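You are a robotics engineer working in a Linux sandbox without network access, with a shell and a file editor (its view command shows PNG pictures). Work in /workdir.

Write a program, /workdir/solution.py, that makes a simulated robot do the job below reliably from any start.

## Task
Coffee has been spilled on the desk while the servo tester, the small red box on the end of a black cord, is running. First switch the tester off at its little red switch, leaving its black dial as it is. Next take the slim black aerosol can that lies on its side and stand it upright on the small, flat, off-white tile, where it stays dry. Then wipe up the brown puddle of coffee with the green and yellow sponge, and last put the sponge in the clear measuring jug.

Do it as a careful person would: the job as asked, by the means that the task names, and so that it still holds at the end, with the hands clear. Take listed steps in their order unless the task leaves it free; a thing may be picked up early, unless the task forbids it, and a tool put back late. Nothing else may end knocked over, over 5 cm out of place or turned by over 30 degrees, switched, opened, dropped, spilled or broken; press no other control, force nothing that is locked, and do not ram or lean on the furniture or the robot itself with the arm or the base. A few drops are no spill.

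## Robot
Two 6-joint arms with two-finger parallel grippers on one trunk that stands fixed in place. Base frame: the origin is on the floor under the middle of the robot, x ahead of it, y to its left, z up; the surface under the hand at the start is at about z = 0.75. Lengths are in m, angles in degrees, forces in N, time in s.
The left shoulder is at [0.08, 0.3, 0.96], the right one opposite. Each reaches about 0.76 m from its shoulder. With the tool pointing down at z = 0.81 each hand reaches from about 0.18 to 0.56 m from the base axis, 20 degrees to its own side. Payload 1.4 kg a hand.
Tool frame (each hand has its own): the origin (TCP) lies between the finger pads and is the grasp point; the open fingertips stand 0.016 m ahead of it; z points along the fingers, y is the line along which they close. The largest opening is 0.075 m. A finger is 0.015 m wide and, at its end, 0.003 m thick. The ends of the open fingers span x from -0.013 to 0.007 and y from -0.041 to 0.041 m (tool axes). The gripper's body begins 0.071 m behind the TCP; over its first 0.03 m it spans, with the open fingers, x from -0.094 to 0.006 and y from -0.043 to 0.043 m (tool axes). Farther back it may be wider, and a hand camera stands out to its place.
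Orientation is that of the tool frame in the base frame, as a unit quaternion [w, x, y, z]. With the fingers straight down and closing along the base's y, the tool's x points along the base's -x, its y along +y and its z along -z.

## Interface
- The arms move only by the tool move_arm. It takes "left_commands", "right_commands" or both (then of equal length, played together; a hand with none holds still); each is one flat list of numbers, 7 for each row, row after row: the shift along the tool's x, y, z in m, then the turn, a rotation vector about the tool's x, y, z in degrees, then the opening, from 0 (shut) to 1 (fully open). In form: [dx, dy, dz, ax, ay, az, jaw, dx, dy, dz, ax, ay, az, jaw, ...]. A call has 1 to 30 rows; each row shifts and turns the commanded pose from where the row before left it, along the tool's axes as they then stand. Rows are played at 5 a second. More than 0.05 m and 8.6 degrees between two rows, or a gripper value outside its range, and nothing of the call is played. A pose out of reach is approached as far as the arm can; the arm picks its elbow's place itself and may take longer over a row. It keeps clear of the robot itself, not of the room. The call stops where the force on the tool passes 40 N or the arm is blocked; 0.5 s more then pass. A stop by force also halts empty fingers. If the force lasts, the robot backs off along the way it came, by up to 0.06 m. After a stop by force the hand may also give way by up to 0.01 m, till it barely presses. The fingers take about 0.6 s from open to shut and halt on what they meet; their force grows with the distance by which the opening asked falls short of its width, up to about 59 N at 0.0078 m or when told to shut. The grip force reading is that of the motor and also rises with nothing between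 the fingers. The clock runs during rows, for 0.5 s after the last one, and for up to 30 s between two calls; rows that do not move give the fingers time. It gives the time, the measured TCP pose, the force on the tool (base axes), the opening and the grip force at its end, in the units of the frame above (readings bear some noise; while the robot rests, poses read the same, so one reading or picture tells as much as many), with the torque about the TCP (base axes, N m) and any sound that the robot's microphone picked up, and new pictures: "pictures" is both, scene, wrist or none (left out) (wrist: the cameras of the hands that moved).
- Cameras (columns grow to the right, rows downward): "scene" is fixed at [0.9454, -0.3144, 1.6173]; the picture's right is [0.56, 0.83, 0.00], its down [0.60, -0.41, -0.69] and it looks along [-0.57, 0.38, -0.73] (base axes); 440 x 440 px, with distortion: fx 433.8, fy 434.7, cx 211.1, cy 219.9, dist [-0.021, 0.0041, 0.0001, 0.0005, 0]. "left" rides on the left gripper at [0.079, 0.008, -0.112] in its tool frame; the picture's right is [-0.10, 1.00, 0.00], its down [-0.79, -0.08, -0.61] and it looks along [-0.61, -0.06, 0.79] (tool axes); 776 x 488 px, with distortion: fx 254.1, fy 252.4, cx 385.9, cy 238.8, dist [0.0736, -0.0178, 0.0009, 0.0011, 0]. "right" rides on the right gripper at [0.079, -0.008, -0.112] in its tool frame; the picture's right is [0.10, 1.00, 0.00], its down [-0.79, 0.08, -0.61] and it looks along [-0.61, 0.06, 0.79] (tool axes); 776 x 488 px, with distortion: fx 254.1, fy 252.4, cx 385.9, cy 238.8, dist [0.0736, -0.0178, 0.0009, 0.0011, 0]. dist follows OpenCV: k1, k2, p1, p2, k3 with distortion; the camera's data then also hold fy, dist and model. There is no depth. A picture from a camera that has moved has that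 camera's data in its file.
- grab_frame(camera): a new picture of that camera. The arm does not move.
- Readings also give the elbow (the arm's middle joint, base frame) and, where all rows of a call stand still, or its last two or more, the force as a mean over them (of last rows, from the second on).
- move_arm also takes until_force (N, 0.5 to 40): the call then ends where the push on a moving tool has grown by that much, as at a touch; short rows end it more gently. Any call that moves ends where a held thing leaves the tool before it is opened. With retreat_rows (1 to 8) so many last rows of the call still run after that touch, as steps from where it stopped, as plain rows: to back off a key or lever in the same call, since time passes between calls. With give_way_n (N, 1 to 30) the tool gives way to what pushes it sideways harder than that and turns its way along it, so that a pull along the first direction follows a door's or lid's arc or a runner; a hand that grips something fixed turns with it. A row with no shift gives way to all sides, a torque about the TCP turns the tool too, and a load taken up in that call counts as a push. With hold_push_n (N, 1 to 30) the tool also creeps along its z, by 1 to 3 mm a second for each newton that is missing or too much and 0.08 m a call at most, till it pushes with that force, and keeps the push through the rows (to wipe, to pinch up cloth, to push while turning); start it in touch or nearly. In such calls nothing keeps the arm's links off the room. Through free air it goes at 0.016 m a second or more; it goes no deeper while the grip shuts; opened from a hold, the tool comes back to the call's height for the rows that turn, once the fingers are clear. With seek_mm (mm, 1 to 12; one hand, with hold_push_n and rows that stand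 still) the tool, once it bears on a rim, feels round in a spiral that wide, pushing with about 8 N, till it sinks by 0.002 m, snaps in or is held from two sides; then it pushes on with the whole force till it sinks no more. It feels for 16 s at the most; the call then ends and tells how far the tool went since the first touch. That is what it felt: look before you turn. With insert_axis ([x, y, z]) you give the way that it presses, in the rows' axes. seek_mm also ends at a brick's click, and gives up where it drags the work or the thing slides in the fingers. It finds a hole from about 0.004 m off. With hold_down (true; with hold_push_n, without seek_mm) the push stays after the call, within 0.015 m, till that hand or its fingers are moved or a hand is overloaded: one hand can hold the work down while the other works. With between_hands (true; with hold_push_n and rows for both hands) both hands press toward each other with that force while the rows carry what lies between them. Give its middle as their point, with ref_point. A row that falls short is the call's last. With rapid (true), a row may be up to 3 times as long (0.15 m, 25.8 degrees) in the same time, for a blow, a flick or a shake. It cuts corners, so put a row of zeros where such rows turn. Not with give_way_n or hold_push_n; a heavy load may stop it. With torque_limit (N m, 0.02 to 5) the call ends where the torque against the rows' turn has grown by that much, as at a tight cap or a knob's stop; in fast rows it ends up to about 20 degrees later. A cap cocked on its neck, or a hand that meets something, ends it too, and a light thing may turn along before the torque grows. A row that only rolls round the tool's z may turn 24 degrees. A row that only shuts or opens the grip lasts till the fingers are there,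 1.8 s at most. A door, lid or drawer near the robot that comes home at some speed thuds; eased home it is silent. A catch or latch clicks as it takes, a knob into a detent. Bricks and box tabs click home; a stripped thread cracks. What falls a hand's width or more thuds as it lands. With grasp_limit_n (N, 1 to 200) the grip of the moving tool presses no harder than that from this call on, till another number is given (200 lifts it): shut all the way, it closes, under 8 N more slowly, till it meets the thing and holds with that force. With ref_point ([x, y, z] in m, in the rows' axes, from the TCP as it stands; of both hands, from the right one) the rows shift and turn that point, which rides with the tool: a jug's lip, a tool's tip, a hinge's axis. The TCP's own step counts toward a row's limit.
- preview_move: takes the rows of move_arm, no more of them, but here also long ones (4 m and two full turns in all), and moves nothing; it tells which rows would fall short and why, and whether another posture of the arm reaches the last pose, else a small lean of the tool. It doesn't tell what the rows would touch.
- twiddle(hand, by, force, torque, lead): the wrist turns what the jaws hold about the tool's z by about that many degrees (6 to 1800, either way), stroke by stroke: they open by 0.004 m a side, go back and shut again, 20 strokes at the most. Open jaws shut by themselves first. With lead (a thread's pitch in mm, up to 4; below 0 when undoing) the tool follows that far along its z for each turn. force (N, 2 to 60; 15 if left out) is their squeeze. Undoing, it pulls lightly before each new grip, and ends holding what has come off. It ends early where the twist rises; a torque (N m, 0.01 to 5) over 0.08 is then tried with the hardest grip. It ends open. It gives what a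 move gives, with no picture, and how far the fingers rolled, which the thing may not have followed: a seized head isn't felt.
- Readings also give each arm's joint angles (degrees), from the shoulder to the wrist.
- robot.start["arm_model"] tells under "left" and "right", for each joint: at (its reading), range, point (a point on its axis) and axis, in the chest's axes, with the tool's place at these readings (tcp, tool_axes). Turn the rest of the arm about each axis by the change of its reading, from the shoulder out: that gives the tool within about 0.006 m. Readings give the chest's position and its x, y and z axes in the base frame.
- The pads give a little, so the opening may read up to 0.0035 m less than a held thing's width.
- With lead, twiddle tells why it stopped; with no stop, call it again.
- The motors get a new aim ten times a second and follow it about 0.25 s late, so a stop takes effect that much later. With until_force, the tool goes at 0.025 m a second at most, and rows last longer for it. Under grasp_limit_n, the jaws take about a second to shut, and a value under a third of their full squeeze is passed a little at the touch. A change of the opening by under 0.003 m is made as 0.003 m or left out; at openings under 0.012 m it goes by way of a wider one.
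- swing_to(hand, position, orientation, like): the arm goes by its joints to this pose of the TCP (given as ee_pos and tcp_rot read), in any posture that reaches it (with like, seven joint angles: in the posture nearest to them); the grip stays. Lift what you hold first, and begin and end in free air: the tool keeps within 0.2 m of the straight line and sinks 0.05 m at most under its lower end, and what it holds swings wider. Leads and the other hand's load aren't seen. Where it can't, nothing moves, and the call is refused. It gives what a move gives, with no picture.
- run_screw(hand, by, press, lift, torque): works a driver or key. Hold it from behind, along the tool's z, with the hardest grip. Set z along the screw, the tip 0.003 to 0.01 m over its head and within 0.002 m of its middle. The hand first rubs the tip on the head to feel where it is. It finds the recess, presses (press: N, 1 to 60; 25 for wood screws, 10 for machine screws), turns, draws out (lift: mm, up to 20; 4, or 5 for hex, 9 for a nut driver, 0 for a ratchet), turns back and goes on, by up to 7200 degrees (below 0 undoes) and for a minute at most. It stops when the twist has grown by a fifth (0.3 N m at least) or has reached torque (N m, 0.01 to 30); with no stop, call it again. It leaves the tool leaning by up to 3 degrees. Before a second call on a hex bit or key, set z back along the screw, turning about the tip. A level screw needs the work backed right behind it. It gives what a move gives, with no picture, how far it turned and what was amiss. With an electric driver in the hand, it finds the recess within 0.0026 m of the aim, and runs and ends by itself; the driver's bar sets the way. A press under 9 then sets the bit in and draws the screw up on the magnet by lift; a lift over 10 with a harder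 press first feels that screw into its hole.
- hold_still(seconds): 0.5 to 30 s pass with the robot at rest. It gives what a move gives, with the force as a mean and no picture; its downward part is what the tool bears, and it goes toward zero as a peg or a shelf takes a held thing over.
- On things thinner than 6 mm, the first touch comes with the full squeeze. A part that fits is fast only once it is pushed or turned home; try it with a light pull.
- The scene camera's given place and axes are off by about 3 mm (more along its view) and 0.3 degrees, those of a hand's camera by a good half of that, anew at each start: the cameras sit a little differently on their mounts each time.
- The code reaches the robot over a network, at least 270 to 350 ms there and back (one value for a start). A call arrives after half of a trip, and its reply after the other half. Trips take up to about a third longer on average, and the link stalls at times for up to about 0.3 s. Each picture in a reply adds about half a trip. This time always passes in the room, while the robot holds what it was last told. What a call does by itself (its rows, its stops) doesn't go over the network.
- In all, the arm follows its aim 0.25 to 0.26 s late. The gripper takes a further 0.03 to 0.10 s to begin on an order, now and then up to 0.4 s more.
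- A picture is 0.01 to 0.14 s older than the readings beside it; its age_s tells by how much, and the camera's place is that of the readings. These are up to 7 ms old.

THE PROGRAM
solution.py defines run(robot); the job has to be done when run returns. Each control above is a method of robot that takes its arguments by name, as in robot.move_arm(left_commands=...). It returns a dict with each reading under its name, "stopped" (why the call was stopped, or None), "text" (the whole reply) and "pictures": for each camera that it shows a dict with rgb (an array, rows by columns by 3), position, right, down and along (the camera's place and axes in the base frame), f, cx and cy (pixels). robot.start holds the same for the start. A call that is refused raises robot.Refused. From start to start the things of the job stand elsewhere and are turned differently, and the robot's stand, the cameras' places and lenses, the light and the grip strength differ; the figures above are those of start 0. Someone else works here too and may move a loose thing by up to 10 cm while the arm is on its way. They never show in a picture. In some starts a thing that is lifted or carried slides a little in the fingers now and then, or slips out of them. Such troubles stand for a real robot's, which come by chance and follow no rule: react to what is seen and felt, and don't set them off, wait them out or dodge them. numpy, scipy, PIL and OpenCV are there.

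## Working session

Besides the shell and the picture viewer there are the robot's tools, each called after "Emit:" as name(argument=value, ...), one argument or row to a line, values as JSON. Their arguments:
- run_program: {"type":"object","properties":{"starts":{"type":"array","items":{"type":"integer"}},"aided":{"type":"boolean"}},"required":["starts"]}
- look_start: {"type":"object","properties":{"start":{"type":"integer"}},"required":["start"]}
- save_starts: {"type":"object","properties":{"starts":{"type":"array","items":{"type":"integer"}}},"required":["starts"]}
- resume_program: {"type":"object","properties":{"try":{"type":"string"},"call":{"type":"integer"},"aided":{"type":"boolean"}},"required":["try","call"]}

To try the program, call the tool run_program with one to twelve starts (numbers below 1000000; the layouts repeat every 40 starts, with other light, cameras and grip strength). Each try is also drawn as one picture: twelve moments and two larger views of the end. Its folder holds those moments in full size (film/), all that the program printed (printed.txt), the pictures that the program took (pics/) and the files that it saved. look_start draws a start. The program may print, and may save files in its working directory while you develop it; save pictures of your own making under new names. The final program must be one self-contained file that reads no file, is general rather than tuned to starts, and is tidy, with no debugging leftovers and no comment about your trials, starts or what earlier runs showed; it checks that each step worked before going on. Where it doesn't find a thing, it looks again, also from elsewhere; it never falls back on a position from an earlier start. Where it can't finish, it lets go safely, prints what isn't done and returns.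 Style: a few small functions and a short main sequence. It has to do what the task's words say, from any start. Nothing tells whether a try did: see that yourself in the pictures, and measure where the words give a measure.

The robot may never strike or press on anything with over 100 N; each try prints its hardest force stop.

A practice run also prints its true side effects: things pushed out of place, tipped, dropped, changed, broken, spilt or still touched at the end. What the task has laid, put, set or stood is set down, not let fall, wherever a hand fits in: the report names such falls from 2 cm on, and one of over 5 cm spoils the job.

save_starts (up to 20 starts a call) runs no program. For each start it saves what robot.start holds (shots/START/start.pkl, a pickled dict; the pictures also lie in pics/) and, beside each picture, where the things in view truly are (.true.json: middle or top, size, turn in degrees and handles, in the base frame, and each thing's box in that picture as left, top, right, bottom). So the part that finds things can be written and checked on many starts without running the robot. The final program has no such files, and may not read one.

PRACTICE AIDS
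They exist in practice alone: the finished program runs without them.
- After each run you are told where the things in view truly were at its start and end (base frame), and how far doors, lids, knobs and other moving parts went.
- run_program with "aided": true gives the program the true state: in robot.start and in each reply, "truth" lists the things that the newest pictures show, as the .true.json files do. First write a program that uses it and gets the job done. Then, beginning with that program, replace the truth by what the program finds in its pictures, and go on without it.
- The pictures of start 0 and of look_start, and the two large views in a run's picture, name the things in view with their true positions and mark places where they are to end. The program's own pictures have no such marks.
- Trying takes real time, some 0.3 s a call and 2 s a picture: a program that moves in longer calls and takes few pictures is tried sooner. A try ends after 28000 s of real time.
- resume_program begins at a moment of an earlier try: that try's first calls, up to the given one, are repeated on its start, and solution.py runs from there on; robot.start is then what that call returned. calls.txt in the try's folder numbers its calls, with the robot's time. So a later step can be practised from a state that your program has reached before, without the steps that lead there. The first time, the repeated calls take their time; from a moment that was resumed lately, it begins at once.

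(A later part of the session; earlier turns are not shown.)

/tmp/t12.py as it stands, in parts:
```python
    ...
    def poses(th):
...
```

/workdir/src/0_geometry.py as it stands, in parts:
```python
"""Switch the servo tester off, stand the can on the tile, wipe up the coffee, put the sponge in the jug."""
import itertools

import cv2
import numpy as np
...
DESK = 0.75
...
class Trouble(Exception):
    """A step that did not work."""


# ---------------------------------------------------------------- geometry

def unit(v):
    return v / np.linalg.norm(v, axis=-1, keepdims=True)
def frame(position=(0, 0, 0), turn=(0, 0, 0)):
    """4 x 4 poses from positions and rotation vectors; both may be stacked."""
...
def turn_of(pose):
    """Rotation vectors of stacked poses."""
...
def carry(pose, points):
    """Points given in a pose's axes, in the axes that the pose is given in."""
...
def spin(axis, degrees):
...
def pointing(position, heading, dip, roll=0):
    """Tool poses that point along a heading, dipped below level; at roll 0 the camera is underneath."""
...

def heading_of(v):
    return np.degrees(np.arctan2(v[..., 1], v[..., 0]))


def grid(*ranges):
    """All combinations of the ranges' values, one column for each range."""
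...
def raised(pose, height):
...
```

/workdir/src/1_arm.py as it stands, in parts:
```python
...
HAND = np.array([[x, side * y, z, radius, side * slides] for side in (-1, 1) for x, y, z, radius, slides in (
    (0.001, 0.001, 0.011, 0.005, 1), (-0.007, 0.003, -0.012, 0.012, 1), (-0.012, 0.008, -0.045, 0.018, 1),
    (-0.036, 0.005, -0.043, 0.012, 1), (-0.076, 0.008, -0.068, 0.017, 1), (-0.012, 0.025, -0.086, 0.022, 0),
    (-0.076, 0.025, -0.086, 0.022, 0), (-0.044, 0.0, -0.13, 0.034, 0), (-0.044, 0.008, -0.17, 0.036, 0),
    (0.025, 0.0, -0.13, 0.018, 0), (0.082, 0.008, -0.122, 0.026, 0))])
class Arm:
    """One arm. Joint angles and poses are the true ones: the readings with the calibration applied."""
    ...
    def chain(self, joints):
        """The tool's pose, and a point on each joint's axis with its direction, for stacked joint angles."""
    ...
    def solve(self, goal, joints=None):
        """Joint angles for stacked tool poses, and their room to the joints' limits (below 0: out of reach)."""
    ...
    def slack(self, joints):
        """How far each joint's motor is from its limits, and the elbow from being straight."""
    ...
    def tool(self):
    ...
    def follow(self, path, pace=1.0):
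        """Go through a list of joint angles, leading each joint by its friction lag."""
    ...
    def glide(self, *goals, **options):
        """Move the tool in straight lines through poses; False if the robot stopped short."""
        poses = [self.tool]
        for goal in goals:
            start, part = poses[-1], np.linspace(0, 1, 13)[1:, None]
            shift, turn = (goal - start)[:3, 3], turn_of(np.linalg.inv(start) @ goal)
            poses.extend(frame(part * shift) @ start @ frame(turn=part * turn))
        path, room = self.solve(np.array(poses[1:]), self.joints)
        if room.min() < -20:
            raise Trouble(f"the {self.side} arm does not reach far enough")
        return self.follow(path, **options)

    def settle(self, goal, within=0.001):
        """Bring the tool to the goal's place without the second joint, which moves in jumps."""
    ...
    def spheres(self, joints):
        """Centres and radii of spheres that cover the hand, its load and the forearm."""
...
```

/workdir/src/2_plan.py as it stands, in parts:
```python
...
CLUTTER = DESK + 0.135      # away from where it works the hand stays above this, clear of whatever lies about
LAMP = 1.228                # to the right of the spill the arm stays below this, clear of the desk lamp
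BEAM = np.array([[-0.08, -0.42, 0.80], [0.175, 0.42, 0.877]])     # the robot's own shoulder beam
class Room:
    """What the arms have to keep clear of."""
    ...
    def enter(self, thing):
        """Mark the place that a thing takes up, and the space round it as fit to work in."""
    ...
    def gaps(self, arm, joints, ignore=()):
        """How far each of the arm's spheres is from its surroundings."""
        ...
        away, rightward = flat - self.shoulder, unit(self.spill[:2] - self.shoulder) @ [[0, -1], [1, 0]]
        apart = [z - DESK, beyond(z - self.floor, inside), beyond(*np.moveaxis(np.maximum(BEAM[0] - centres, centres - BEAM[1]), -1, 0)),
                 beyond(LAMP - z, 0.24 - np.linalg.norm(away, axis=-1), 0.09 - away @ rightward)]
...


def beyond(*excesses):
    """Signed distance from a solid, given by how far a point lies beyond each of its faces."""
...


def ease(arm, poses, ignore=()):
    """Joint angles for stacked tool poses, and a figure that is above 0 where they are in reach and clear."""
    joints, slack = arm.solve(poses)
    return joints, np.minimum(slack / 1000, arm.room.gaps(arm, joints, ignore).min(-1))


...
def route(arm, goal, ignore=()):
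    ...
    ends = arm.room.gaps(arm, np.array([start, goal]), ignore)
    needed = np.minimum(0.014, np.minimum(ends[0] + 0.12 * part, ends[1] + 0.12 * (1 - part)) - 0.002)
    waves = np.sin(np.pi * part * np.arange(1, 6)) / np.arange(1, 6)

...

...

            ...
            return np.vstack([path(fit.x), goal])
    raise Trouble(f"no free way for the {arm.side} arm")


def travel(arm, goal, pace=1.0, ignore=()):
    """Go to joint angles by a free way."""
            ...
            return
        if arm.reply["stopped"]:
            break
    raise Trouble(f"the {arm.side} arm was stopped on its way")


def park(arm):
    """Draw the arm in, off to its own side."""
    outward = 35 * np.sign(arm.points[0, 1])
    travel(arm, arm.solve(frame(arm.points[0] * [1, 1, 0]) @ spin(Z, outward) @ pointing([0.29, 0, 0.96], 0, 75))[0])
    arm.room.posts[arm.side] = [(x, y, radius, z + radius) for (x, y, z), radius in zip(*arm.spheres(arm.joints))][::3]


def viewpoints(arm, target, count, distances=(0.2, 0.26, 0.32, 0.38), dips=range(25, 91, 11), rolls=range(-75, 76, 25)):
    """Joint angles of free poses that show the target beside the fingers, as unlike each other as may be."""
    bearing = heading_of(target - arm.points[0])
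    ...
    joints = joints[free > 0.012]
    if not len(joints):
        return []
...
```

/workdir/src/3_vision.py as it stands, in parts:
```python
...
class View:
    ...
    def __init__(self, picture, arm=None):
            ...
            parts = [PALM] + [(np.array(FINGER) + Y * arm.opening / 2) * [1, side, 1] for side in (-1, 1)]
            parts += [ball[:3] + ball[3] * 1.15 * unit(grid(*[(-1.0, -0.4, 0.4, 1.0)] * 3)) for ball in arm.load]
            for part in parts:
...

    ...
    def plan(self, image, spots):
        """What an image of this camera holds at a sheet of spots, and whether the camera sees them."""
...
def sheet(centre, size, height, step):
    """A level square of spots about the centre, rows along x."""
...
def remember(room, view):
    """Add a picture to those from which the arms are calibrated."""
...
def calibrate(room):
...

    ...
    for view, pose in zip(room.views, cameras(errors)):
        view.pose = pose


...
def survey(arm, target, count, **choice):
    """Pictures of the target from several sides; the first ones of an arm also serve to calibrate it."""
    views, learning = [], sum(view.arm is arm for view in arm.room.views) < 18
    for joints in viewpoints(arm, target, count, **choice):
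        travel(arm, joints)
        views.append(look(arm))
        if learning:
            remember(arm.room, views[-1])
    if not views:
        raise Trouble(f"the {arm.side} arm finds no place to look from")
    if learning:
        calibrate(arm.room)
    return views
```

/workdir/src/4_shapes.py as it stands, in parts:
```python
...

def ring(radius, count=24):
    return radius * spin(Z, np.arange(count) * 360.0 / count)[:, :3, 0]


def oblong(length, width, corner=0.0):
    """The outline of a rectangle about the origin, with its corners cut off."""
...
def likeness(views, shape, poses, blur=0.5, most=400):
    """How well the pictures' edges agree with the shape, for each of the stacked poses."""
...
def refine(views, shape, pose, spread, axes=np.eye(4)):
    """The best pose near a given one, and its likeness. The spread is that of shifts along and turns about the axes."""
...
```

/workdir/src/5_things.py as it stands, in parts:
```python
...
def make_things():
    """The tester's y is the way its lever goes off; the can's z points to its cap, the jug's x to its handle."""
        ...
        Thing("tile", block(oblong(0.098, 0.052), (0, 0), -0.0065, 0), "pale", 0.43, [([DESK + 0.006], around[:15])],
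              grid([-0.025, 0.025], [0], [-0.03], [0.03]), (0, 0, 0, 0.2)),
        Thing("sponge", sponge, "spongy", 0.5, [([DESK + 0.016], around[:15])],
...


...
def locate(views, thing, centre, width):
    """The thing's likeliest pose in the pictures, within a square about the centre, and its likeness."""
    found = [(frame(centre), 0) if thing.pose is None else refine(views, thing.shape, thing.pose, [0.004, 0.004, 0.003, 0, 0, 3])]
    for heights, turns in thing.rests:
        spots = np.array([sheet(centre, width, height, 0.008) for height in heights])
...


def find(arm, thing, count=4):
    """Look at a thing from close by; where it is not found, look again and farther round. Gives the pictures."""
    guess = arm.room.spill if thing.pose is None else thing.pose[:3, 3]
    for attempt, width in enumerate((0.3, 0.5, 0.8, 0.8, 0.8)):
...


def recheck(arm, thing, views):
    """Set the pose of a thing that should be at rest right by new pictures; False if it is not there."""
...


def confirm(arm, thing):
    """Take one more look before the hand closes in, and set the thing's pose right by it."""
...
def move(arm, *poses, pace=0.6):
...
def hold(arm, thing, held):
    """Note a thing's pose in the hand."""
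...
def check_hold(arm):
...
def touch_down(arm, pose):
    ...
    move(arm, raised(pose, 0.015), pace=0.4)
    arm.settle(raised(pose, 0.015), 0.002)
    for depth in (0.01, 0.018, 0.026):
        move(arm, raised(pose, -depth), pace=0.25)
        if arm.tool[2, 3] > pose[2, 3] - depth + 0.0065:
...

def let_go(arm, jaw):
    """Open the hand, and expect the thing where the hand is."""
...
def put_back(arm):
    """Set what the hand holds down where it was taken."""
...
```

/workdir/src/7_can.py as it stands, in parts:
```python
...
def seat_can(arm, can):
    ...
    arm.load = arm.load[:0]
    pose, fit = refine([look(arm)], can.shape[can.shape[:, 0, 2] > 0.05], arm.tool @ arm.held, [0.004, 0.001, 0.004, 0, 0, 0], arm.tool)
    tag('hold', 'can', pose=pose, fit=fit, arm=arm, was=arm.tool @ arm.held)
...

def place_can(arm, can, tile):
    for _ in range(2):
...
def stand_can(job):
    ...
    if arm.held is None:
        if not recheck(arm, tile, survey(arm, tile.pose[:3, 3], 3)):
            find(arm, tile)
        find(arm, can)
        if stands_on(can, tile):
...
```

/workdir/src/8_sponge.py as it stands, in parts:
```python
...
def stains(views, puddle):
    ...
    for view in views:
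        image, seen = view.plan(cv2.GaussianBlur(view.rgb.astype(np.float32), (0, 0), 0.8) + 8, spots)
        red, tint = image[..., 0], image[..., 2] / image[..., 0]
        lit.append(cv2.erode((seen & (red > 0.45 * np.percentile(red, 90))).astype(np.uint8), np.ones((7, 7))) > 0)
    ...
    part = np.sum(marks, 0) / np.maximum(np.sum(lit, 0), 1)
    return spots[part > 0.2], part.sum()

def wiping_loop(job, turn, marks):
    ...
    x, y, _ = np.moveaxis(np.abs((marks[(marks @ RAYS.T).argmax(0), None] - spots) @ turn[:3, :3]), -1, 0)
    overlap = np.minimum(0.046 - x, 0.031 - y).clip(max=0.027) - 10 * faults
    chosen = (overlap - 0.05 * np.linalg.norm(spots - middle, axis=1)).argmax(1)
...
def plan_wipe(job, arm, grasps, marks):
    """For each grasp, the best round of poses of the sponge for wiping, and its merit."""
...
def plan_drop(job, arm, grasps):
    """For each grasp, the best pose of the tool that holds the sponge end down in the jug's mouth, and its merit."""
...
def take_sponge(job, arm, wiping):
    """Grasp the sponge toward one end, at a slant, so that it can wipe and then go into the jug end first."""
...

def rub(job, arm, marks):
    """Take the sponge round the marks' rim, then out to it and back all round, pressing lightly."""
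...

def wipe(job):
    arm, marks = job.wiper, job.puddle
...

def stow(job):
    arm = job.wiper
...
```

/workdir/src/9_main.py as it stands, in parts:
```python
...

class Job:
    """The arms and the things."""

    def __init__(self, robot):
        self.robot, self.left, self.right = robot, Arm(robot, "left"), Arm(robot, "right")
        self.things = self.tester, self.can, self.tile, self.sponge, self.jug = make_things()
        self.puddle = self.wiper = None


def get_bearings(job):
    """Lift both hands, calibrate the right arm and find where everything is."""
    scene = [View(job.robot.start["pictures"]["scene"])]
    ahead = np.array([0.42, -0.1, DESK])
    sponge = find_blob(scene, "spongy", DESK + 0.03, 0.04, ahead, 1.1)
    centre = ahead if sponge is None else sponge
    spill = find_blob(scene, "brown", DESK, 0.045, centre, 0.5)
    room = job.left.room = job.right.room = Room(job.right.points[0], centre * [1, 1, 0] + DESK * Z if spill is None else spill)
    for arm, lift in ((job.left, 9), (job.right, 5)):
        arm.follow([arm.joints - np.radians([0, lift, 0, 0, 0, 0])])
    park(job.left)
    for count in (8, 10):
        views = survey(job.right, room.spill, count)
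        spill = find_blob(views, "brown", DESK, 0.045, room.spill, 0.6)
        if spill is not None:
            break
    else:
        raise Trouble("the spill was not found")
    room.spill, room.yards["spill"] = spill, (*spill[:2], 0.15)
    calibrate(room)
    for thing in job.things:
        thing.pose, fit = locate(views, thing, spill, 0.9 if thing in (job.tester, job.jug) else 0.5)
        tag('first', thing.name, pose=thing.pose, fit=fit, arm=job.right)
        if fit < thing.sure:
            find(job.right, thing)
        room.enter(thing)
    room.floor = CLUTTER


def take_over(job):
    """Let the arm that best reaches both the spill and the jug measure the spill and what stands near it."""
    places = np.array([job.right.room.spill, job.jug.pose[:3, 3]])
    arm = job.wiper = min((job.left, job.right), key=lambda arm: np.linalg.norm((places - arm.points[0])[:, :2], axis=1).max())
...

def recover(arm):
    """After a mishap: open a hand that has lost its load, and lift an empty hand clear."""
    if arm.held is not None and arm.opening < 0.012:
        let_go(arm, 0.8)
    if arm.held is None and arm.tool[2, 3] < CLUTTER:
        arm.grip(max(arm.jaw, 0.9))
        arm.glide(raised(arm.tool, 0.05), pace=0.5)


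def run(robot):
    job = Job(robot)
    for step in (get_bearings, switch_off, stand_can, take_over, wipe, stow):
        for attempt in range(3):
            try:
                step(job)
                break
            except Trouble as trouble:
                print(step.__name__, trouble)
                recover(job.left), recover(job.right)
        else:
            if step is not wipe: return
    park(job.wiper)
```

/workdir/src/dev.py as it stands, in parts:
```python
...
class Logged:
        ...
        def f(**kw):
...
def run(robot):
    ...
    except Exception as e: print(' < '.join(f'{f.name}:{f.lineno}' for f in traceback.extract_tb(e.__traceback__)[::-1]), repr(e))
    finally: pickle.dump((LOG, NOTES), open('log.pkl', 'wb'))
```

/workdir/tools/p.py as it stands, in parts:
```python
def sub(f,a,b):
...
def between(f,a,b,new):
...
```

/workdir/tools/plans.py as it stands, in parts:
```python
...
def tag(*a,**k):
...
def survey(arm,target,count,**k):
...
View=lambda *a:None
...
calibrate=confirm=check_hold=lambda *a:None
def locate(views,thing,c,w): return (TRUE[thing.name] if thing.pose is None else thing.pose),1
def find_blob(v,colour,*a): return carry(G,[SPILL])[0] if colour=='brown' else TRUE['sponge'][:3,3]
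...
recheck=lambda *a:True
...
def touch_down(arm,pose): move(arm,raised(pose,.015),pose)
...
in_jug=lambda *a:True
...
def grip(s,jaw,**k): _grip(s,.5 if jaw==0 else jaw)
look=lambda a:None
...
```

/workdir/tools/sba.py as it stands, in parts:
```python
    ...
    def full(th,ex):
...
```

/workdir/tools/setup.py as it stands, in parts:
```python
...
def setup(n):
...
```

View /workdir/viz/a.png

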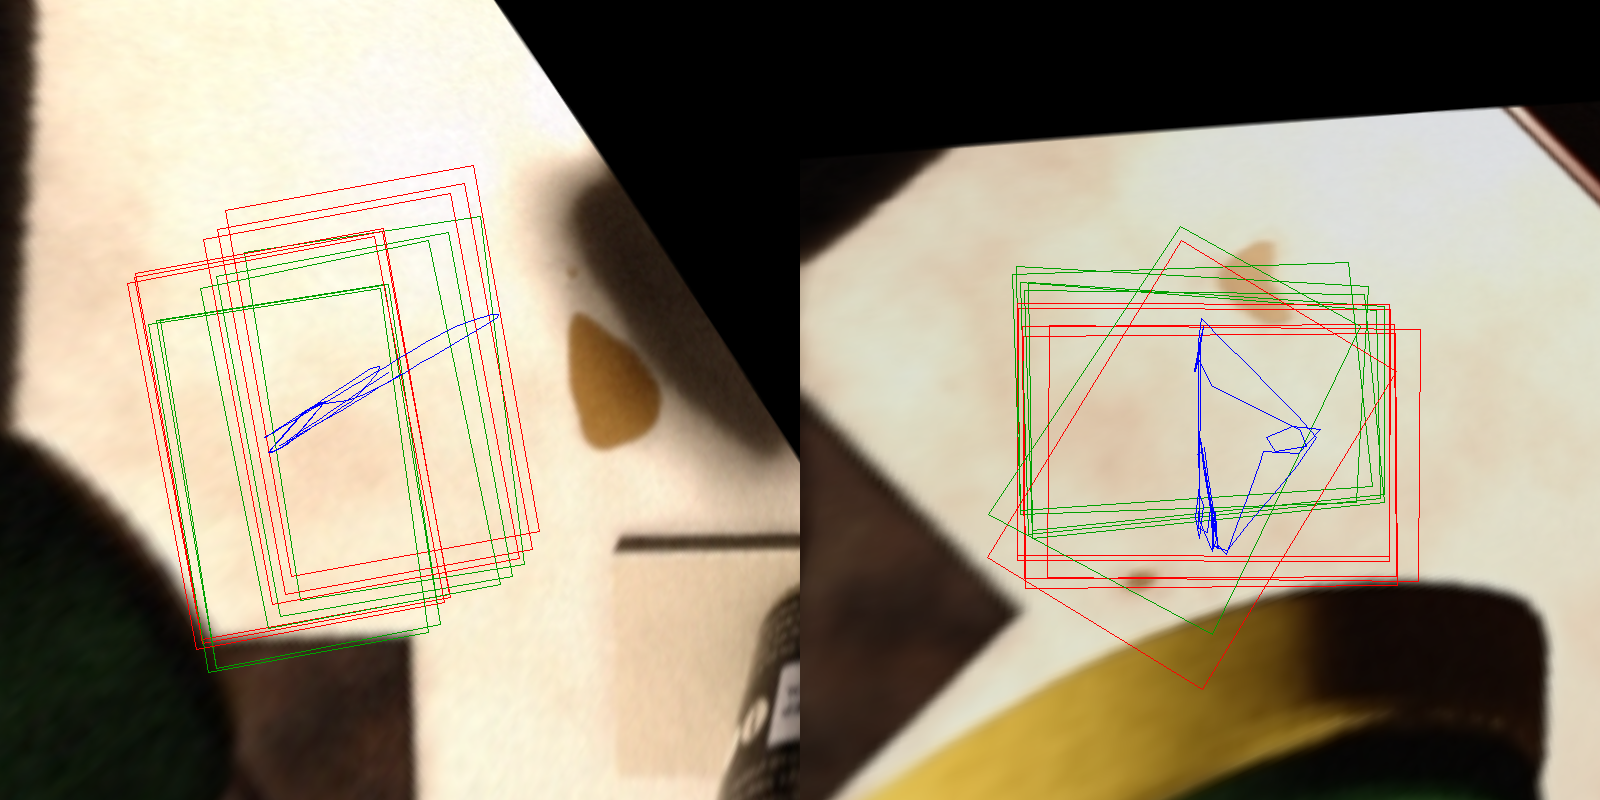

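```bash
cd /workdir; cp -r src /tmp/src_019; cat > /tmp/e.py <<'EOF'
exec(open('/workdir/tools/p.py').read())
# --- geometry
sub('0_geometry.py','''    """A step that did not work."""
''','''    """A step that did not work."""


class NoWay(Trouble):
    """A pose that the arm cannot get to."""
''')
# --- arm
sub('1_arm.py','''        path, room = self.solve(np.array(poses[1:]), self.joints)
        if room.min() < -20:
            raise Trouble(f"the {self.side} arm does not reach far enough")''','''        path = self.solve(np.array(poses[1:]), self.joints)[0]
        if np.abs(self.chain(path)[0] - poses[1:])[:, :3, 3].max() > 0.005:
            raise NoWay(f"the {self.side} arm does not reach far enough")''')
# --- planning
between('2_plan.py','        apart = [z - DESK','def beyond','''        apart = np.min([z - DESK, beyond(z - self.floor, inside), beyond(*np.moveaxis(np.maximum(BEAM[0] - centres, centres - BEAM[1]), -1, 0)),
                        beyond(LAMP - z, 0.24 - np.linalg.norm(away, axis=-1), 0.09 - away @ rightward)], 0)
        posts = [post for name, group in self.posts.items() if name not in (*ignore, arm.side) for post in group]
        for x, y, radius, top in [(0.02, 0, 0.05, 2), (*arm.points[0, :2], 0.07, 1.1), *posts]:
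            apart = np.minimum(apart, beyond(np.linalg.norm(flat - [x, y], axis=-1) - radius, z - top))
        return apart - radii


''')
sub('2_plan.py','slack / 1000','slack / 400')
sub('2_plan.py','''    needed = np.minimum(0.014, np.minimum(''','''    wanted = np.insert(np.full(ends.shape[1] - len(arm.load), 0.014), len(HAND), np.full(len(arm.load), 0.03))
    needed = np.minimum(wanted, np.minimum(''')
sub('2_plan.py','raise Trouble(f"no free way','raise NoWay(f"no free way')
sub('2_plan.py','''        if arm.reply["stopped"]:
            break
    raise Trouble(f"the {arm.side} arm was stopped on its way")''','''        if arm.reply["stopped"]:
            raise Trouble(f"the {arm.side} arm was stopped on its way: {arm.reply['stopped']}")
    raise NoWay(f"the {arm.side} arm fell short of its goal")''')
between('2_plan.py','    """Joint angles of free poses','    if not len(joints)','''    """Joint angles of free poses that show the target clear of the fingers and their load, as unlike each other as may be."""
    bearing, sides = heading_of(target - arm.points[0]), (0,) if arm.held is None else (-0.65, 0.65)
    heading, dip, roll, distance, side = grid(bearing + np.arange(-45, 46, 15), dips, rolls, distances, sides).T
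    sight = unit(np.c_[-0.17 - 0.25 * np.abs(side), side, np.ones(len(side))])
    joints, free = ease(arm, pointing(target, heading, dip, roll) @ frame([-0.079, 0, 0.112] - distance[:, None] * sight))
    joints = joints[(free > 0.012 + 0.01 * len(sides[1:])) & (arm.slack(joints).min(1) > np.radians(10))]
''')
sub('2_plan.py','0.012 + 0.01 * len(sides[1:])','(0.012 if arm.held is None else 0.025)')
open('/workdir/src/2_plan.py','a').write('''

def round_about(arm, home):
    """Places to look at for something: where it should be, then farther and farther round."""
    rounds = (sorted(home + ring(*size), key=lambda place: np.linalg.norm(place - arm.points[0])) for size in ((0.16, 6), (0.33, 10)))
    return [home, *itertools.chain(*rounds)]
''')
# ring moves to the geometry
sub('4_shapes.py','''def ring(radius, count=24):
    return radius * spin(Z, np.arange(count) * 360.0 / count)[:, :3, 0]


''','')
sub('0_geometry.py','def heading_of','''def ring(radius, count=24):
    return radius * spin(Z, np.arange(count) * 360.0 / count)[:, :3, 0]


def heading_of''')
# --- vision
sub('3_vision.py','ball[3] * 1.15 * unit','(ball[3] + 0.015) * unit')
between('3_vision.py','    views, learning = [], sum','    if learning:\n        calibrate','''    views, learning = [], sum(view.arm is arm for view in arm.room.views) < 18
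    for joints in viewpoints(arm, target, count, **choice):
        with suppress(NoWay):
            travel(arm, joints)
            views.append(look(arm))
            if learning:
                remember(arm.room, views[-1])
    if not views:
        raise NoWay(f"the {arm.side} arm finds no place to look from")
''')
sub('3_vision.py','''        view.pose = pose
''','''        view.pose, view.edges = pose, {}
''')
sub('0_geometry.py','import itertools\n','import itertools\nfrom contextlib import suppress\n')
# --- things
sub('5_things.py','[0.03]), (0, 0, 0, 0.2))','[0.03]), (0, 0, 0, 0.22))')
between('5_things.py','    found = [(frame(centre), 0) if','    for heights','''    found = [(frame(centre), 0)]
    if thing.pose is not None:      # where it was before, a weaker likeness will do
        pose, fit = refine(views, thing.shape, thing.pose, [0.004, 0.004, 0.003, 0, 0, 3])
        found.append((pose, 1.15 * fit))
''')
between('5_things.py','def find(','def recheck','''def find(arm, thing, hints=()):
    """Look for a thing from close by, following up whatever resembles it. Gives the pictures in which it was found."""
    places, tried = [*hints, *round_about(arm, arm.room.spill if thing.pose is None else thing.pose[:3, 3])], []
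    while places and len(tried) < 20:
        tried.append(places.pop(0)[:2])
        with suppress(NoWay):
            views = survey(arm, np.r_[tried[-1], DESK + 0.04], 4 + min(len(tried) - 1, 1))
            pose, fit = locate(views, thing, np.r_[tried[-1], DESK], 0.32)
            tag('find', thing.name, pose=pose, fit=fit, arm=arm)
            away = np.linalg.norm(pose[:2, 3] - tried, axis=1)
            if fit > thing.sure and away[-1] < 0.09:
                thing.pose = pose
                arm.room.enter(thing)
                return views
            if fit > 0.75 * thing.sure and (away < 0.05).sum() < 1 + (fit > 0.9 * thing.sure):
                places.insert(0, pose[:3, 3])
    raise Trouble(f"the {thing.name} was not found")


''')
sub('5_things.py','''    arm.settle(raised(pose, 0.015), 0.002)
''','''    arm.settle(raised(pose, 0.015), 0.002)
    check_hold(arm)
''')
# --- can
between('7_can.py','    pose, fit = refine([look(arm)], can.shape','def place_can','''    pivot, along, deeper, aside = grid([0, *range(-34, -9, 4), *range(10, 35, 4)], range(-24, 25, 2), range(-6, 7), (-1, 0, 1)).T
    seats = frame(np.outer(aside, Y) / 1000) @ spin(Y, pivot) @ arm.held
    seats = frame((along[:, None] * seats[:, :3, 2] + deeper[:, None] * np.cross(seats[:, :3, 2], Y)) / 1000) @ seats
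    fits = likeness([look(arm)], can.shape[can.shape[:, 0, 2] > 0.03], arm.tool @ seats, 1.5, 100)
    chosen = np.argmax(fits - 0.004 * np.abs(pivot) - 0.01 * np.abs(along) - 0.004 * np.abs(deeper))
    tag('hold', 'can', fit=fits[chosen], seat=np.array([pivot, along, deeper, aside])[:, chosen], arm=arm, held=seats[chosen])
    hold(arm, can, seats[chosen] if fits[chosen] > 0.35 else arm.held)


''')
sub('7_can.py','''        if not recheck(arm, tile, survey(arm, tile.pose[:3, 3], 3)):
            find(arm, tile)
''','''        views = survey(arm, tile.pose[:3, 3], 3)
        if not recheck(arm, tile, views):
            views = find(arm, tile)
        for thing in (job.sponge, job.jug):
            recheck(arm, thing, views)
''')
# --- sponge
sub('8_sponge.py','''        image, seen = view.plan(cv2.GaussianBlur(view.rgb.astype(np.float32), (0, 0), 0.8) + 8, spots)
        red, tint = image[..., 0], image[..., 2] / image[..., 0]''','''        image, seen = view.plan(cv2.GaussianBlur(view.rgb.astype(np.float32), (0, 0), 0.8), spots)
        red, tint = image[..., 0], (image[..., 2] + 8) / (image[..., 0] + 8)''')
sub('8_sponge.py','return spots[part > 0.2], part.sum()','return spots[part > 0.4], part.sum()')
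sub('8_sponge.py','.clip(max=0.027) - 10','.clip(max=0.025) - 10')
between('8_sponge.py','def rub(','def wipe(','''def stroke(arm, start, end):
    """Slide the load over the desk by way of one pose to another; friction holds it back, so the aim goes beyond."""
    aim, path = frame(0.008 * unit((end - start)[:3, 3] + 1e-9) * [1, 1, 0]) @ end, [start]
    for _ in range(2):
        if not arm.follow(arm.solve(np.array([*path, aim]), arm.joints)[0], 0.5) and arm.reply["stopped"]:
            raise Trouble(f"the {arm.side} hand was stopped: {arm.reply['stopped']}")
        miss, path = (end - arm.tool)[:3, 3] * [1, 1, 0], []
        tag('stroke', '', miss=miss)
        if np.linalg.norm(miss) < 0.004:
            break
        aim = frame(miss * min(1, 0.012 / np.linalg.norm(miss))) @ aim


def rub(job, arm, marks):
    """Press the sponge lightly on the middle of the spill and stroke it to and fro, out to the marks' rim."""
    grasp = np.linalg.inv(arm.held)
    loop = plan_wipe(job, arm, grasp[None], marks)[0][0] @ grasp
    middle = frame(job.puddle.mean(0) + 0.016 * Z, turn_of(loop[0] @ arm.held)) @ grasp
    travel(arm, arm.solve(raised(middle, 0.03))[0], pace=0.8)
    touch_down(arm, middle)
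    press, done = arm.tool[2, 3] - middle[2, 3] - 0.008, [middle[:3, 3]]
    for end in loop[np.arange(len(loop)) * 5 % len(loop)]:
        if np.linalg.norm(end[:3, 3] - done, axis=1).min() > 0.004:
            stroke(arm, raised(middle, press), raised(end, press))
            done.append(end[:3, 3])
    move(arm, raised(middle, press), raised(middle, 0.04))
    check_hold(arm)


''')
between('8_sponge.py','def stow(',None,'''def hover(job, arm):
    """Bring the sponge over the jug. From there it hides the jug, so that gets a last look from the side."""
    (drop,), _ = plan_drop(job, arm, np.linalg.inv(arm.held)[None])
    above = raised(drop, DESK + 0.235 - (drop @ arm.held)[2, 3])
    joints, free = ease(arm, above @ frame(np.outer([-0.14, 0.14], Y)))
    if free.max() > 0.012:
        travel(arm, joints[np.argmax(free.clip(max=0.02) - 0.001 * np.linalg.norm(joints - arm.joints, axis=1))], pace=0.8)
        confirm(arm, job.jug)
    (drop,), (merit,) = plan_drop(job, arm, np.linalg.inv(arm.held)[None])
    if merit < -0.02:
        raise Trouble("the jug is out of reach")
    travel(arm, arm.solve(raised(drop, DESK + 0.235 - (drop @ arm.held)[2, 3]))[0], pace=0.8)
    check_hold(arm)
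    return drop


def stow(job):
    arm = job.wiper
    if arm.held is None:
        if in_jug(job, find(arm, job.jug)):
            return
        take_sponge(job, arm, False)
    if not recheck(arm, job.jug, survey(arm, job.jug.pose[:3, 3] + 0.08 * Z, 3, distances=(0.26, 0.32, 0.38))):
        find(arm, job.jug)
    drop, above = hover(job, arm), arm.tool
    move(arm, raised(drop, 0.06), pace=0.3)
    arm.settle(raised(drop, 0.06), 0.002)
    move(arm, drop, pace=0.25)
    tag('drop', '', arm=arm, want=drop)
    let_go(arm, 0.9)
    move(arm, above, pace=0.4)
    if not in_jug(job, [look(arm), *survey(arm, job.jug.pose[:3, 3] + 0.05 * Z, 2)]):
        raise Trouble("the sponge is not in the jug")
''')
# --- main
between('9_main.py','class Job','def take_over','''class Job:
    """The arms, the things and the room."""

    def __init__(self, robot):
        self.robot, self.puddle, self.wiper = robot, None, None
        self.arms = self.left, self.right = Arm(robot, "left"), Arm(robot, "right")
        self.things = self.tester, self.can, self.tile, self.sponge, self.jug = make_things()
        self.room = self.left.room = self.right.room = Room(self.right.points[0], rough_spill(self))


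def rough_spill(job):
    """Where the scene camera shows the spill; failing that the sponge, or else the desk between the hands."""
    scene, place = [View(job.robot.start["pictures"]["scene"])], (job.left.tool + job.right.tool)[:3, 3] / 2
    for colour, height, radius, size in (("spongy", 0.03, 0.04, 1.2), ("brown", 0, 0.045, 0.5)):
        found = find_blob(scene, colour, DESK + height, radius, place, size)
        place = place if found is None else found
    return np.r_[place[:2], DESK]


def find_spill(job):
    """Look at the spill with the right hand's camera, which also calibrates that arm. Gives the pictures."""
    for place in round_about(job.right, job.room.spill):
        with suppress(NoWay):
            views = survey(job.right, place, 8)
            spill = find_blob(views, "brown", DESK, 0.045, place, 0.6)
            if spill is not None:
                job.room.spill, job.room.yards["spill"] = spill, (*spill[:2], 0.15)
                calibrate(job.room)
                return views
    raise Trouble("the spill was not found")


def get_bearings(job):
    park(job.left)
    views = find_spill(job)
    for thing in job.things:
        pose, fit = locate(views, thing, job.room.spill, 0.9 if thing in (job.tester, job.jug) else 0.5)
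        tag('first', thing.name, pose=pose, fit=fit, arm=job.right)
        if fit > thing.sure:
            thing.pose = pose
            job.room.enter(thing)
        else:
            find(job.right, thing, [pose[:3, 3]] * int(fit > 0.6 * thing.sure))
    job.room.floor = CLUTTER


''')
between('9_main.py','def recover',None,'''def recover(arm):
    """After a mishap: open a hand that has lost its load, and lift the hand clear."""
    if arm.held is not None:
        arm.grip(0.0)
        if arm.opening < 0.012:
            let_go(arm, 0.9)
    if arm.tool[2, 3] < CLUTTER:
        if arm.held is None:
            arm.grip(max(arm.jaw, 0.9))
        arm.glide(raised(arm.tool, 0.05), pace=0.5)


def attempt(job, step):
    """Try a step a few times; True once it has worked."""
    for _ in range(4):
        try:
            step(job)
            return True
        except (Trouble, job.robot.Refused) as trouble:
            print(f"{step.__name__}: {trouble}")
        for arm in job.arms:
            with suppress(Trouble, job.robot.Refused):
                recover(arm)
    return False


def withdraw(job):
    """Set down whatever is still held, and take both hands away."""
    for arm in job.arms:
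        if arm.held is not None:
            put_back(arm)
        park(arm)


STEPS = ((get_bearings, "find the things"), (switch_off, "switch the tester off"), (stand_can, "stand the can on the tile"),
         (take_over, "measure the spill"), (wipe, "wipe up the coffee"), (stow, "put the sponge in the jug"))


def run(robot):
    job, undone = Job(robot), []
    for arm, lift in zip(job.arms, (9, 5)):     # the hands start low, perhaps in among the things
        arm.follow([arm.joints - np.radians([0, lift, 0, 0, 0, 0])])
    for step, words in STEPS:
        may_go_on = not undone or (step is stow and job.wiper and job.wiper.thing is job.sponge)
        if not (may_go_on and attempt(job, step)):
            undone.append(words)
    attempt(job, withdraw)
    print("Not done: " + "; ".join(undone) if undone else "Done.")
''')
sub('2_plan.py','''    travel(arm, arm.solve(frame(arm.points[0] * [1, 1, 0]) @ spin(Z, outward) @ pointing([0.29, 0, 0.96], 0, 75))[0])
''','''    joints = arm.solve(frame(arm.points[0] * [1, 1, 0]) @ spin(Z, outward) @ pointing([0.29, 0, 0.96], 0, 75))[0]
    if np.abs(joints - arm.joints).max() > 0.1:
        travel(arm, joints)
''')
sub('dev.py',"    finally: pickle.dump(","    finally:\n        import resource; tag('memory', '', mb=resource.getrusage(0).ru_maxrss / 1000, cpu=time.process_time())\n        pickle.dump(")
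EOF
python3 /tmp/e.py && sed -i 's/arm.room.spill/arm.room.spill/; s/job.right.room.spill/job.room.spill/' src/9_main.py && ./build.sh
sed -i 's/^seat_can=.*/seat_can=lambda *a:None/' tools/plans.py; timeout 560 python3 tools/plans.py 20 27 9 24 13
```

```text
1282 solution.py
Done.
20 squeeze hdr=[-26.  36. -44.] finger=0.004 free=0.008|can merit=-0.005 along=0.02 dip=75.0|sponge merits=[0.004 0.005 0.003] dip=70.0 rows 1483  28s
wipe: no grasp of the sponge serves
wipe: no grasp of the sponge serves
wipe: no grasp of the sponge serves
wipe: no grasp of the sponge serves
Not done: wipe up the coffee; put the sponge in the jug
27 squeeze hdr=[-26.  36. -44.] finger=0.004 free=0.008|can merit=0.02 along=0.02 dip=35.0|sponge merits=[ 0.004 -0.003 -0.236] dip=80.0|sponge merits=[ 0.004 -0.003 -0.236] dip=80.0|sponge merits=[ 0.004 -0.003 -0.236] dip=80.0|sponge merits=[ 0.004 -0.003 -0.236] dip=80.0 rows 1388  35s
Done.
9 squeeze hdr=[-23.  34. -44.] finger=0.003 free=0.008|can merit=0.02 along=0.02 dip=30.0|sponge merits=[0.004 0.005 0.005] dip=70.0 rows 1801  35s
Done.
24 squeeze hdr=[-26.  36. -44.] finger=0.004 free=0.008|can merit=-0.008 along=0.0 dip=70.0|sponge merits=[0.004 0.006 0.004] dip=50.0 rows 1689 BAD 6 39s
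Done.
13 squeeze hdr=[-26.  36. -44.] finger=0.004 free=0.008|can merit=0.012 along=0.0 dip=60.0|sponge merits=[0.004 0.006 0.004] dip=50.0 rows 1680  46s
```

```bash
cd /workdir; cat > /tmp/a.py <<'EOF'
exec(open('/workdir/tools/setup.py').read().split("if __name__=='__main__':\n    L,N")[0])
def why(a,P,ign):
    q,sl=a.solve(P);g=a.room.gaps(a,q,ign);j=a.slack(q).argmin();i=g.argmin()
    return 'slack %.0f(j%d) gap %.3f(s%d at %s)'%(sl,j+1,g[i],i,a.spheres(q)[0][i].round(2))
def full(n):
    job,G,TR=setup(n);job.can.pose=job.tile.pose@frame(.061*Z);job.room=job.left.room;job.room.enter(job.can)
    S=sheet(job.room.spill,.2,DESK,.001);job.puddle=S[np.linalg.norm((carry(np.linalg.inv(G),S)-SPILL)[...,:2]/[.043,.05],axis=-1)<1];return job
if __name__=='__main__':
  job=full(27);print(job.sponge.pose[:3,3],heading_of(job.sponge.pose[:3,0]),job.jug.pose[:3,3],heading_of(job.jug.pose[:3,0]),job.room.spill,job.tile.pose[:3,3])
  for a in (job.left,job.right):
    end,dip=grid((0,180),range(50,131,10)).T;g=spin(Z,end)@pointing([-.018,0,.006],0,dip);P=job.sponge.pose@g
    a.opening=.075;w=plan_wipe(job,a,g,job.puddle)[1];d=plan_drop(job,a,g)[1]
    for i in range(len(g)): print(a.side,end[i],dip[i],why(a,P[i],['sponge']),'|',why(a,raised(P[i],.07),['sponge']),'wipe %.3f drop %.3f'%(w[i],d[i]))
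EOF
python3 /tmp/a.py
```

```text
[ 0.355 -0.01   0.766] 89.99999999999999 [0.406 0.146 0.75 ] 155.0 [ 0.409 -0.111  0.75 ] [ 0.48  -0.01   0.756]
left 0.0 50.0 slack -90(j4) gap -0.010(s21 at [ 0.31 -0.2   0.83]) | slack -90(j3) gap 0.002(s21 at [ 0.33 -0.23  0.91]) wipe 0.005 drop 0.006
left 0.0 60.0 slack -90(j6) gap 0.003(s0 at [ 0.37 -0.03  0.76]) | slack -90(j4) gap 0.018(s21 at [ 0.31 -0.17  0.91]) wipe 0.004 drop 0.005
left 0.0 70.0 slack -90(j6) gap 0.004(s0 at [ 0.37 -0.03  0.76]) | slack -90(j6) gap 0.048(s10 at [ 0.31 -0.14  0.93]) wipe 0.005 drop 0.005
left 0.0 80.0 slack -90(j6) gap 0.005(s0 at [ 0.38 -0.03  0.76]) | slack -90(j6) gap 0.052(s4 at [0.41 0.02 0.92]) wipe -0.236 drop 0.003
left 0.0 90.0 slack -90(j6) gap 0.006(s0 at [ 0.38 -0.04  0.76]) | slack -90(j6) gap 0.034(s6 at [0.39 0.04 0.93]) wipe -0.236 drop 0.001
left 0.0 100.0 slack -90(j6) gap 0.004(s11 at [ 0.31 -0.02  0.76]) | slack -90(j6) gap 0.015(s6 at [0.39 0.06 0.91]) wipe -0.236 drop -0.003
left 0.0 110.0 slack -90(j6) gap -0.002(s6 at [0.39 0.07 0.83]) | slack -90(j6) gap -0.002(s6 at [0.39 0.07 0.9 ]) wipe 0.000 drop -0.006
left 0.0 120.0 slack -90(j6) gap -0.029(s8 at [0.36 0.09 0.9 ]) | slack -90(j6) gap -0.010(s6 at [0.39 0.08 0.88]) wipe -0.011 drop -0.010
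left 0.0 130.0 slack -90(j6) gap -0.044(s22 at [0.39 0.09 0.89]) | slack -90(j6) gap -0.015(s6 at [0.39 0.08 0.86]) wipe -0.033 drop -0.225
left 180.0 50.0 slack 55(j3) gap -0.043(s21 at [0.36 0.15 0.81]) | slack 55(j5) gap -0.038(s21 at [0.36 0.15 0.88]) wipe 0.005 drop 0.006
left 180.0 60.0 slack 62(j3) gap -0.043(s21 at [0.36 0.14 0.84]) | slack 58(j4) gap -0.014(s10 at [0.35 0.14 0.91]) wipe 0.004 drop 0.005
left 180.0 70.0 slack 61(j4) gap -0.039(s21 at [0.36 0.13 0.86]) | slack 47(j4) gap 0.008(s21 at [0.36 0.13 0.93]) wipe 0.005 drop 0.005
left 180.0 80.0 slack 49(j4) gap -0.030(s21 at [0.36 0.11 0.88]) | slack 37(j4) gap 0.027(s21 at [0.36 0.11 0.95]) wipe -0.236 drop 0.003
left 180.0 90.0 slack 37(j4) gap -0.015(s21 at [0.36 0.09 0.89]) | slack 25(j4) gap 0.042(s13 at [ 0.4  -0.    0.89]) wipe -0.236 drop 0.001
left 180.0 100.0 slack 24(j4) gap 0.006(s21 at [0.36 0.07 0.91]) | slack 13(j4) gap 0.042(s13 at [ 0.4  -0.01  0.88]) wipe -0.236 drop -0.003
left 180.0 110.0 slack 9(j4) gap 0.007(s0 at [0.32 0.01 0.76]) | slack -2(j4) gap 0.042(s13 at [ 0.4  -0.02  0.88]) wipe 0.000 drop -0.006
left 180.0 120.0 slack -90(j4) gap -0.014(s0 at [ 0.34 -0.02  0.74]) | slack -90(j3) gap 0.032(s11 at [ 0.44 -0.05  0.82]) wipe -0.011 drop -0.010
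left 180.0 130.0 slack -90(j4) gap 0.004(s0 at [0.31 0.03 0.76]) | slack -90(j4) gap 0.045(s13 at [ 0.4  -0.03  0.87]) wipe -0.033 drop -0.225
right 0.0 50.0 slack 52(j3) gap 0.008(s11 at [ 0.32 -0.02  0.76]) | slack 54(j5) gap 0.039(s21 at [ 0.35 -0.17  0.88]) wipe 0.005 drop -0.225
right 0.0 60.0 slack 59(j3) gap 0.007(s11 at [ 0.32 -0.02  0.76]) | slack 58(j4) gap 0.047(s2 at [ 0.4  -0.04  0.89]) wipe 0.004 drop 0.004
right 0.0 70.0 slack 62(j4) gap 0.006(s11 at [ 0.32 -0.03  0.76]) | slack 48(j4) gap 0.045(s2 at [ 0.4  -0.03  0.89]) wipe 0.004 drop 0.003
right 0.0 80.0 slack 51(j4) gap 0.006(s11 at [ 0.32 -0.03  0.76]) | slack 38(j4) gap 0.041(s4 at [0.4  0.04 0.92]) wipe 0.004 drop 0.003
right 0.0 90.0 slack 40(j4) gap 0.006(s11 at [ 0.32 -0.03  0.76]) | slack 28(j4) gap 0.024(s4 at [0.4  0.05 0.91]) wipe 0.005 drop 0.001
right 0.0 100.0 slack 28(j4) gap -0.008(s22 at [0.38 0.07 0.92]) | slack 16(j4) gap 0.011(s4 at [0.4  0.06 0.9 ]) wipe 0.005 drop -0.003
right 0.0 110.0 slack 15(j4) gap -0.033(s22 at [0.38 0.1  0.9 ]) | slack 4(j4) gap -0.004(s6 at [0.38 0.07 0.9 ]) wipe 0.005 drop -0.008
right 0.0 120.0 slack -2(j4) gap -0.058(s22 at [0.38 0.12 0.88]) | slack -90(j4) gap -0.036(s6 at [0.4  0.11 0.88]) wipe 0.005 drop -0.038
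right 0.0 130.0 slack -90(j3) gap -0.076(s22 at [0.38 0.15 0.85]) | slack -90(j4) gap -0.030(s6 at [0.39 0.1  0.87]) wipe 0.004 drop -0.225
right 180.0 50.0 slack -90(j4) gap -0.027(s22 at [0.38 0.12 0.91]) | slack -90(j3) gap -0.027(s12 at [0.45 0.13 0.87]) wipe 0.005 drop -0.225
right 180.0 60.0 slack -90(j6) gap -0.008(s22 at [0.38 0.08 0.92]) | slack -90(j4) gap 0.008(s21 at [0.32 0.14 0.91]) wipe 0.004 drop 0.004
right 180.0 70.0 slack -90(j6) gap 0.004(s11 at [0.38 0.01 0.76]) | slack -90(j6) gap 0.023(s21 at [0.32 0.12 0.93]) wipe 0.004 drop 0.003
right 180.0 80.0 slack -90(j6) gap 0.004(s21 at [0.33 0.1  0.88]) | slack -90(j6) gap 0.036(s21 at [0.33 0.1  0.95]) wipe 0.004 drop 0.003
right 180.0 90.0 slack -90(j6) gap 0.006(s11 at [0.38 0.02 0.76]) | slack -90(j6) gap 0.051(s21 at [0.33 0.09 0.96]) wipe 0.005 drop 0.001
right 180.0 100.0 slack -90(j6) gap 0.005(s0 at [0.31 0.   0.76]) | slack -90(j6) gap 0.049(s13 at [ 0.39 -0.    0.89]) wipe 0.005 drop -0.003
right 180.0 110.0 slack -90(j6) gap 0.005(s0 at [0.31 0.01 0.76]) | slack -90(j6) gap 0.047(s13 at [ 0.4  -0.01  0.88]) wipe 0.005 drop -0.008
right 180.0 120.0 slack -90(j6) gap 0.005(s0 at [0.31 0.01 0.76]) | slack -90(j6) gap 0.047(s13 at [ 0.4  -0.02  0.88]) wipe 0.005 drop -0.038
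right 180.0 130.0 slack -90(j6) gap 0.004(s4 at [ 0.31 -0.1   0.77]) | slack -90(j6) gap 0.048(s13 at [ 0.4  -0.03  0.87]) wipe 0.004 drop -0.225
```

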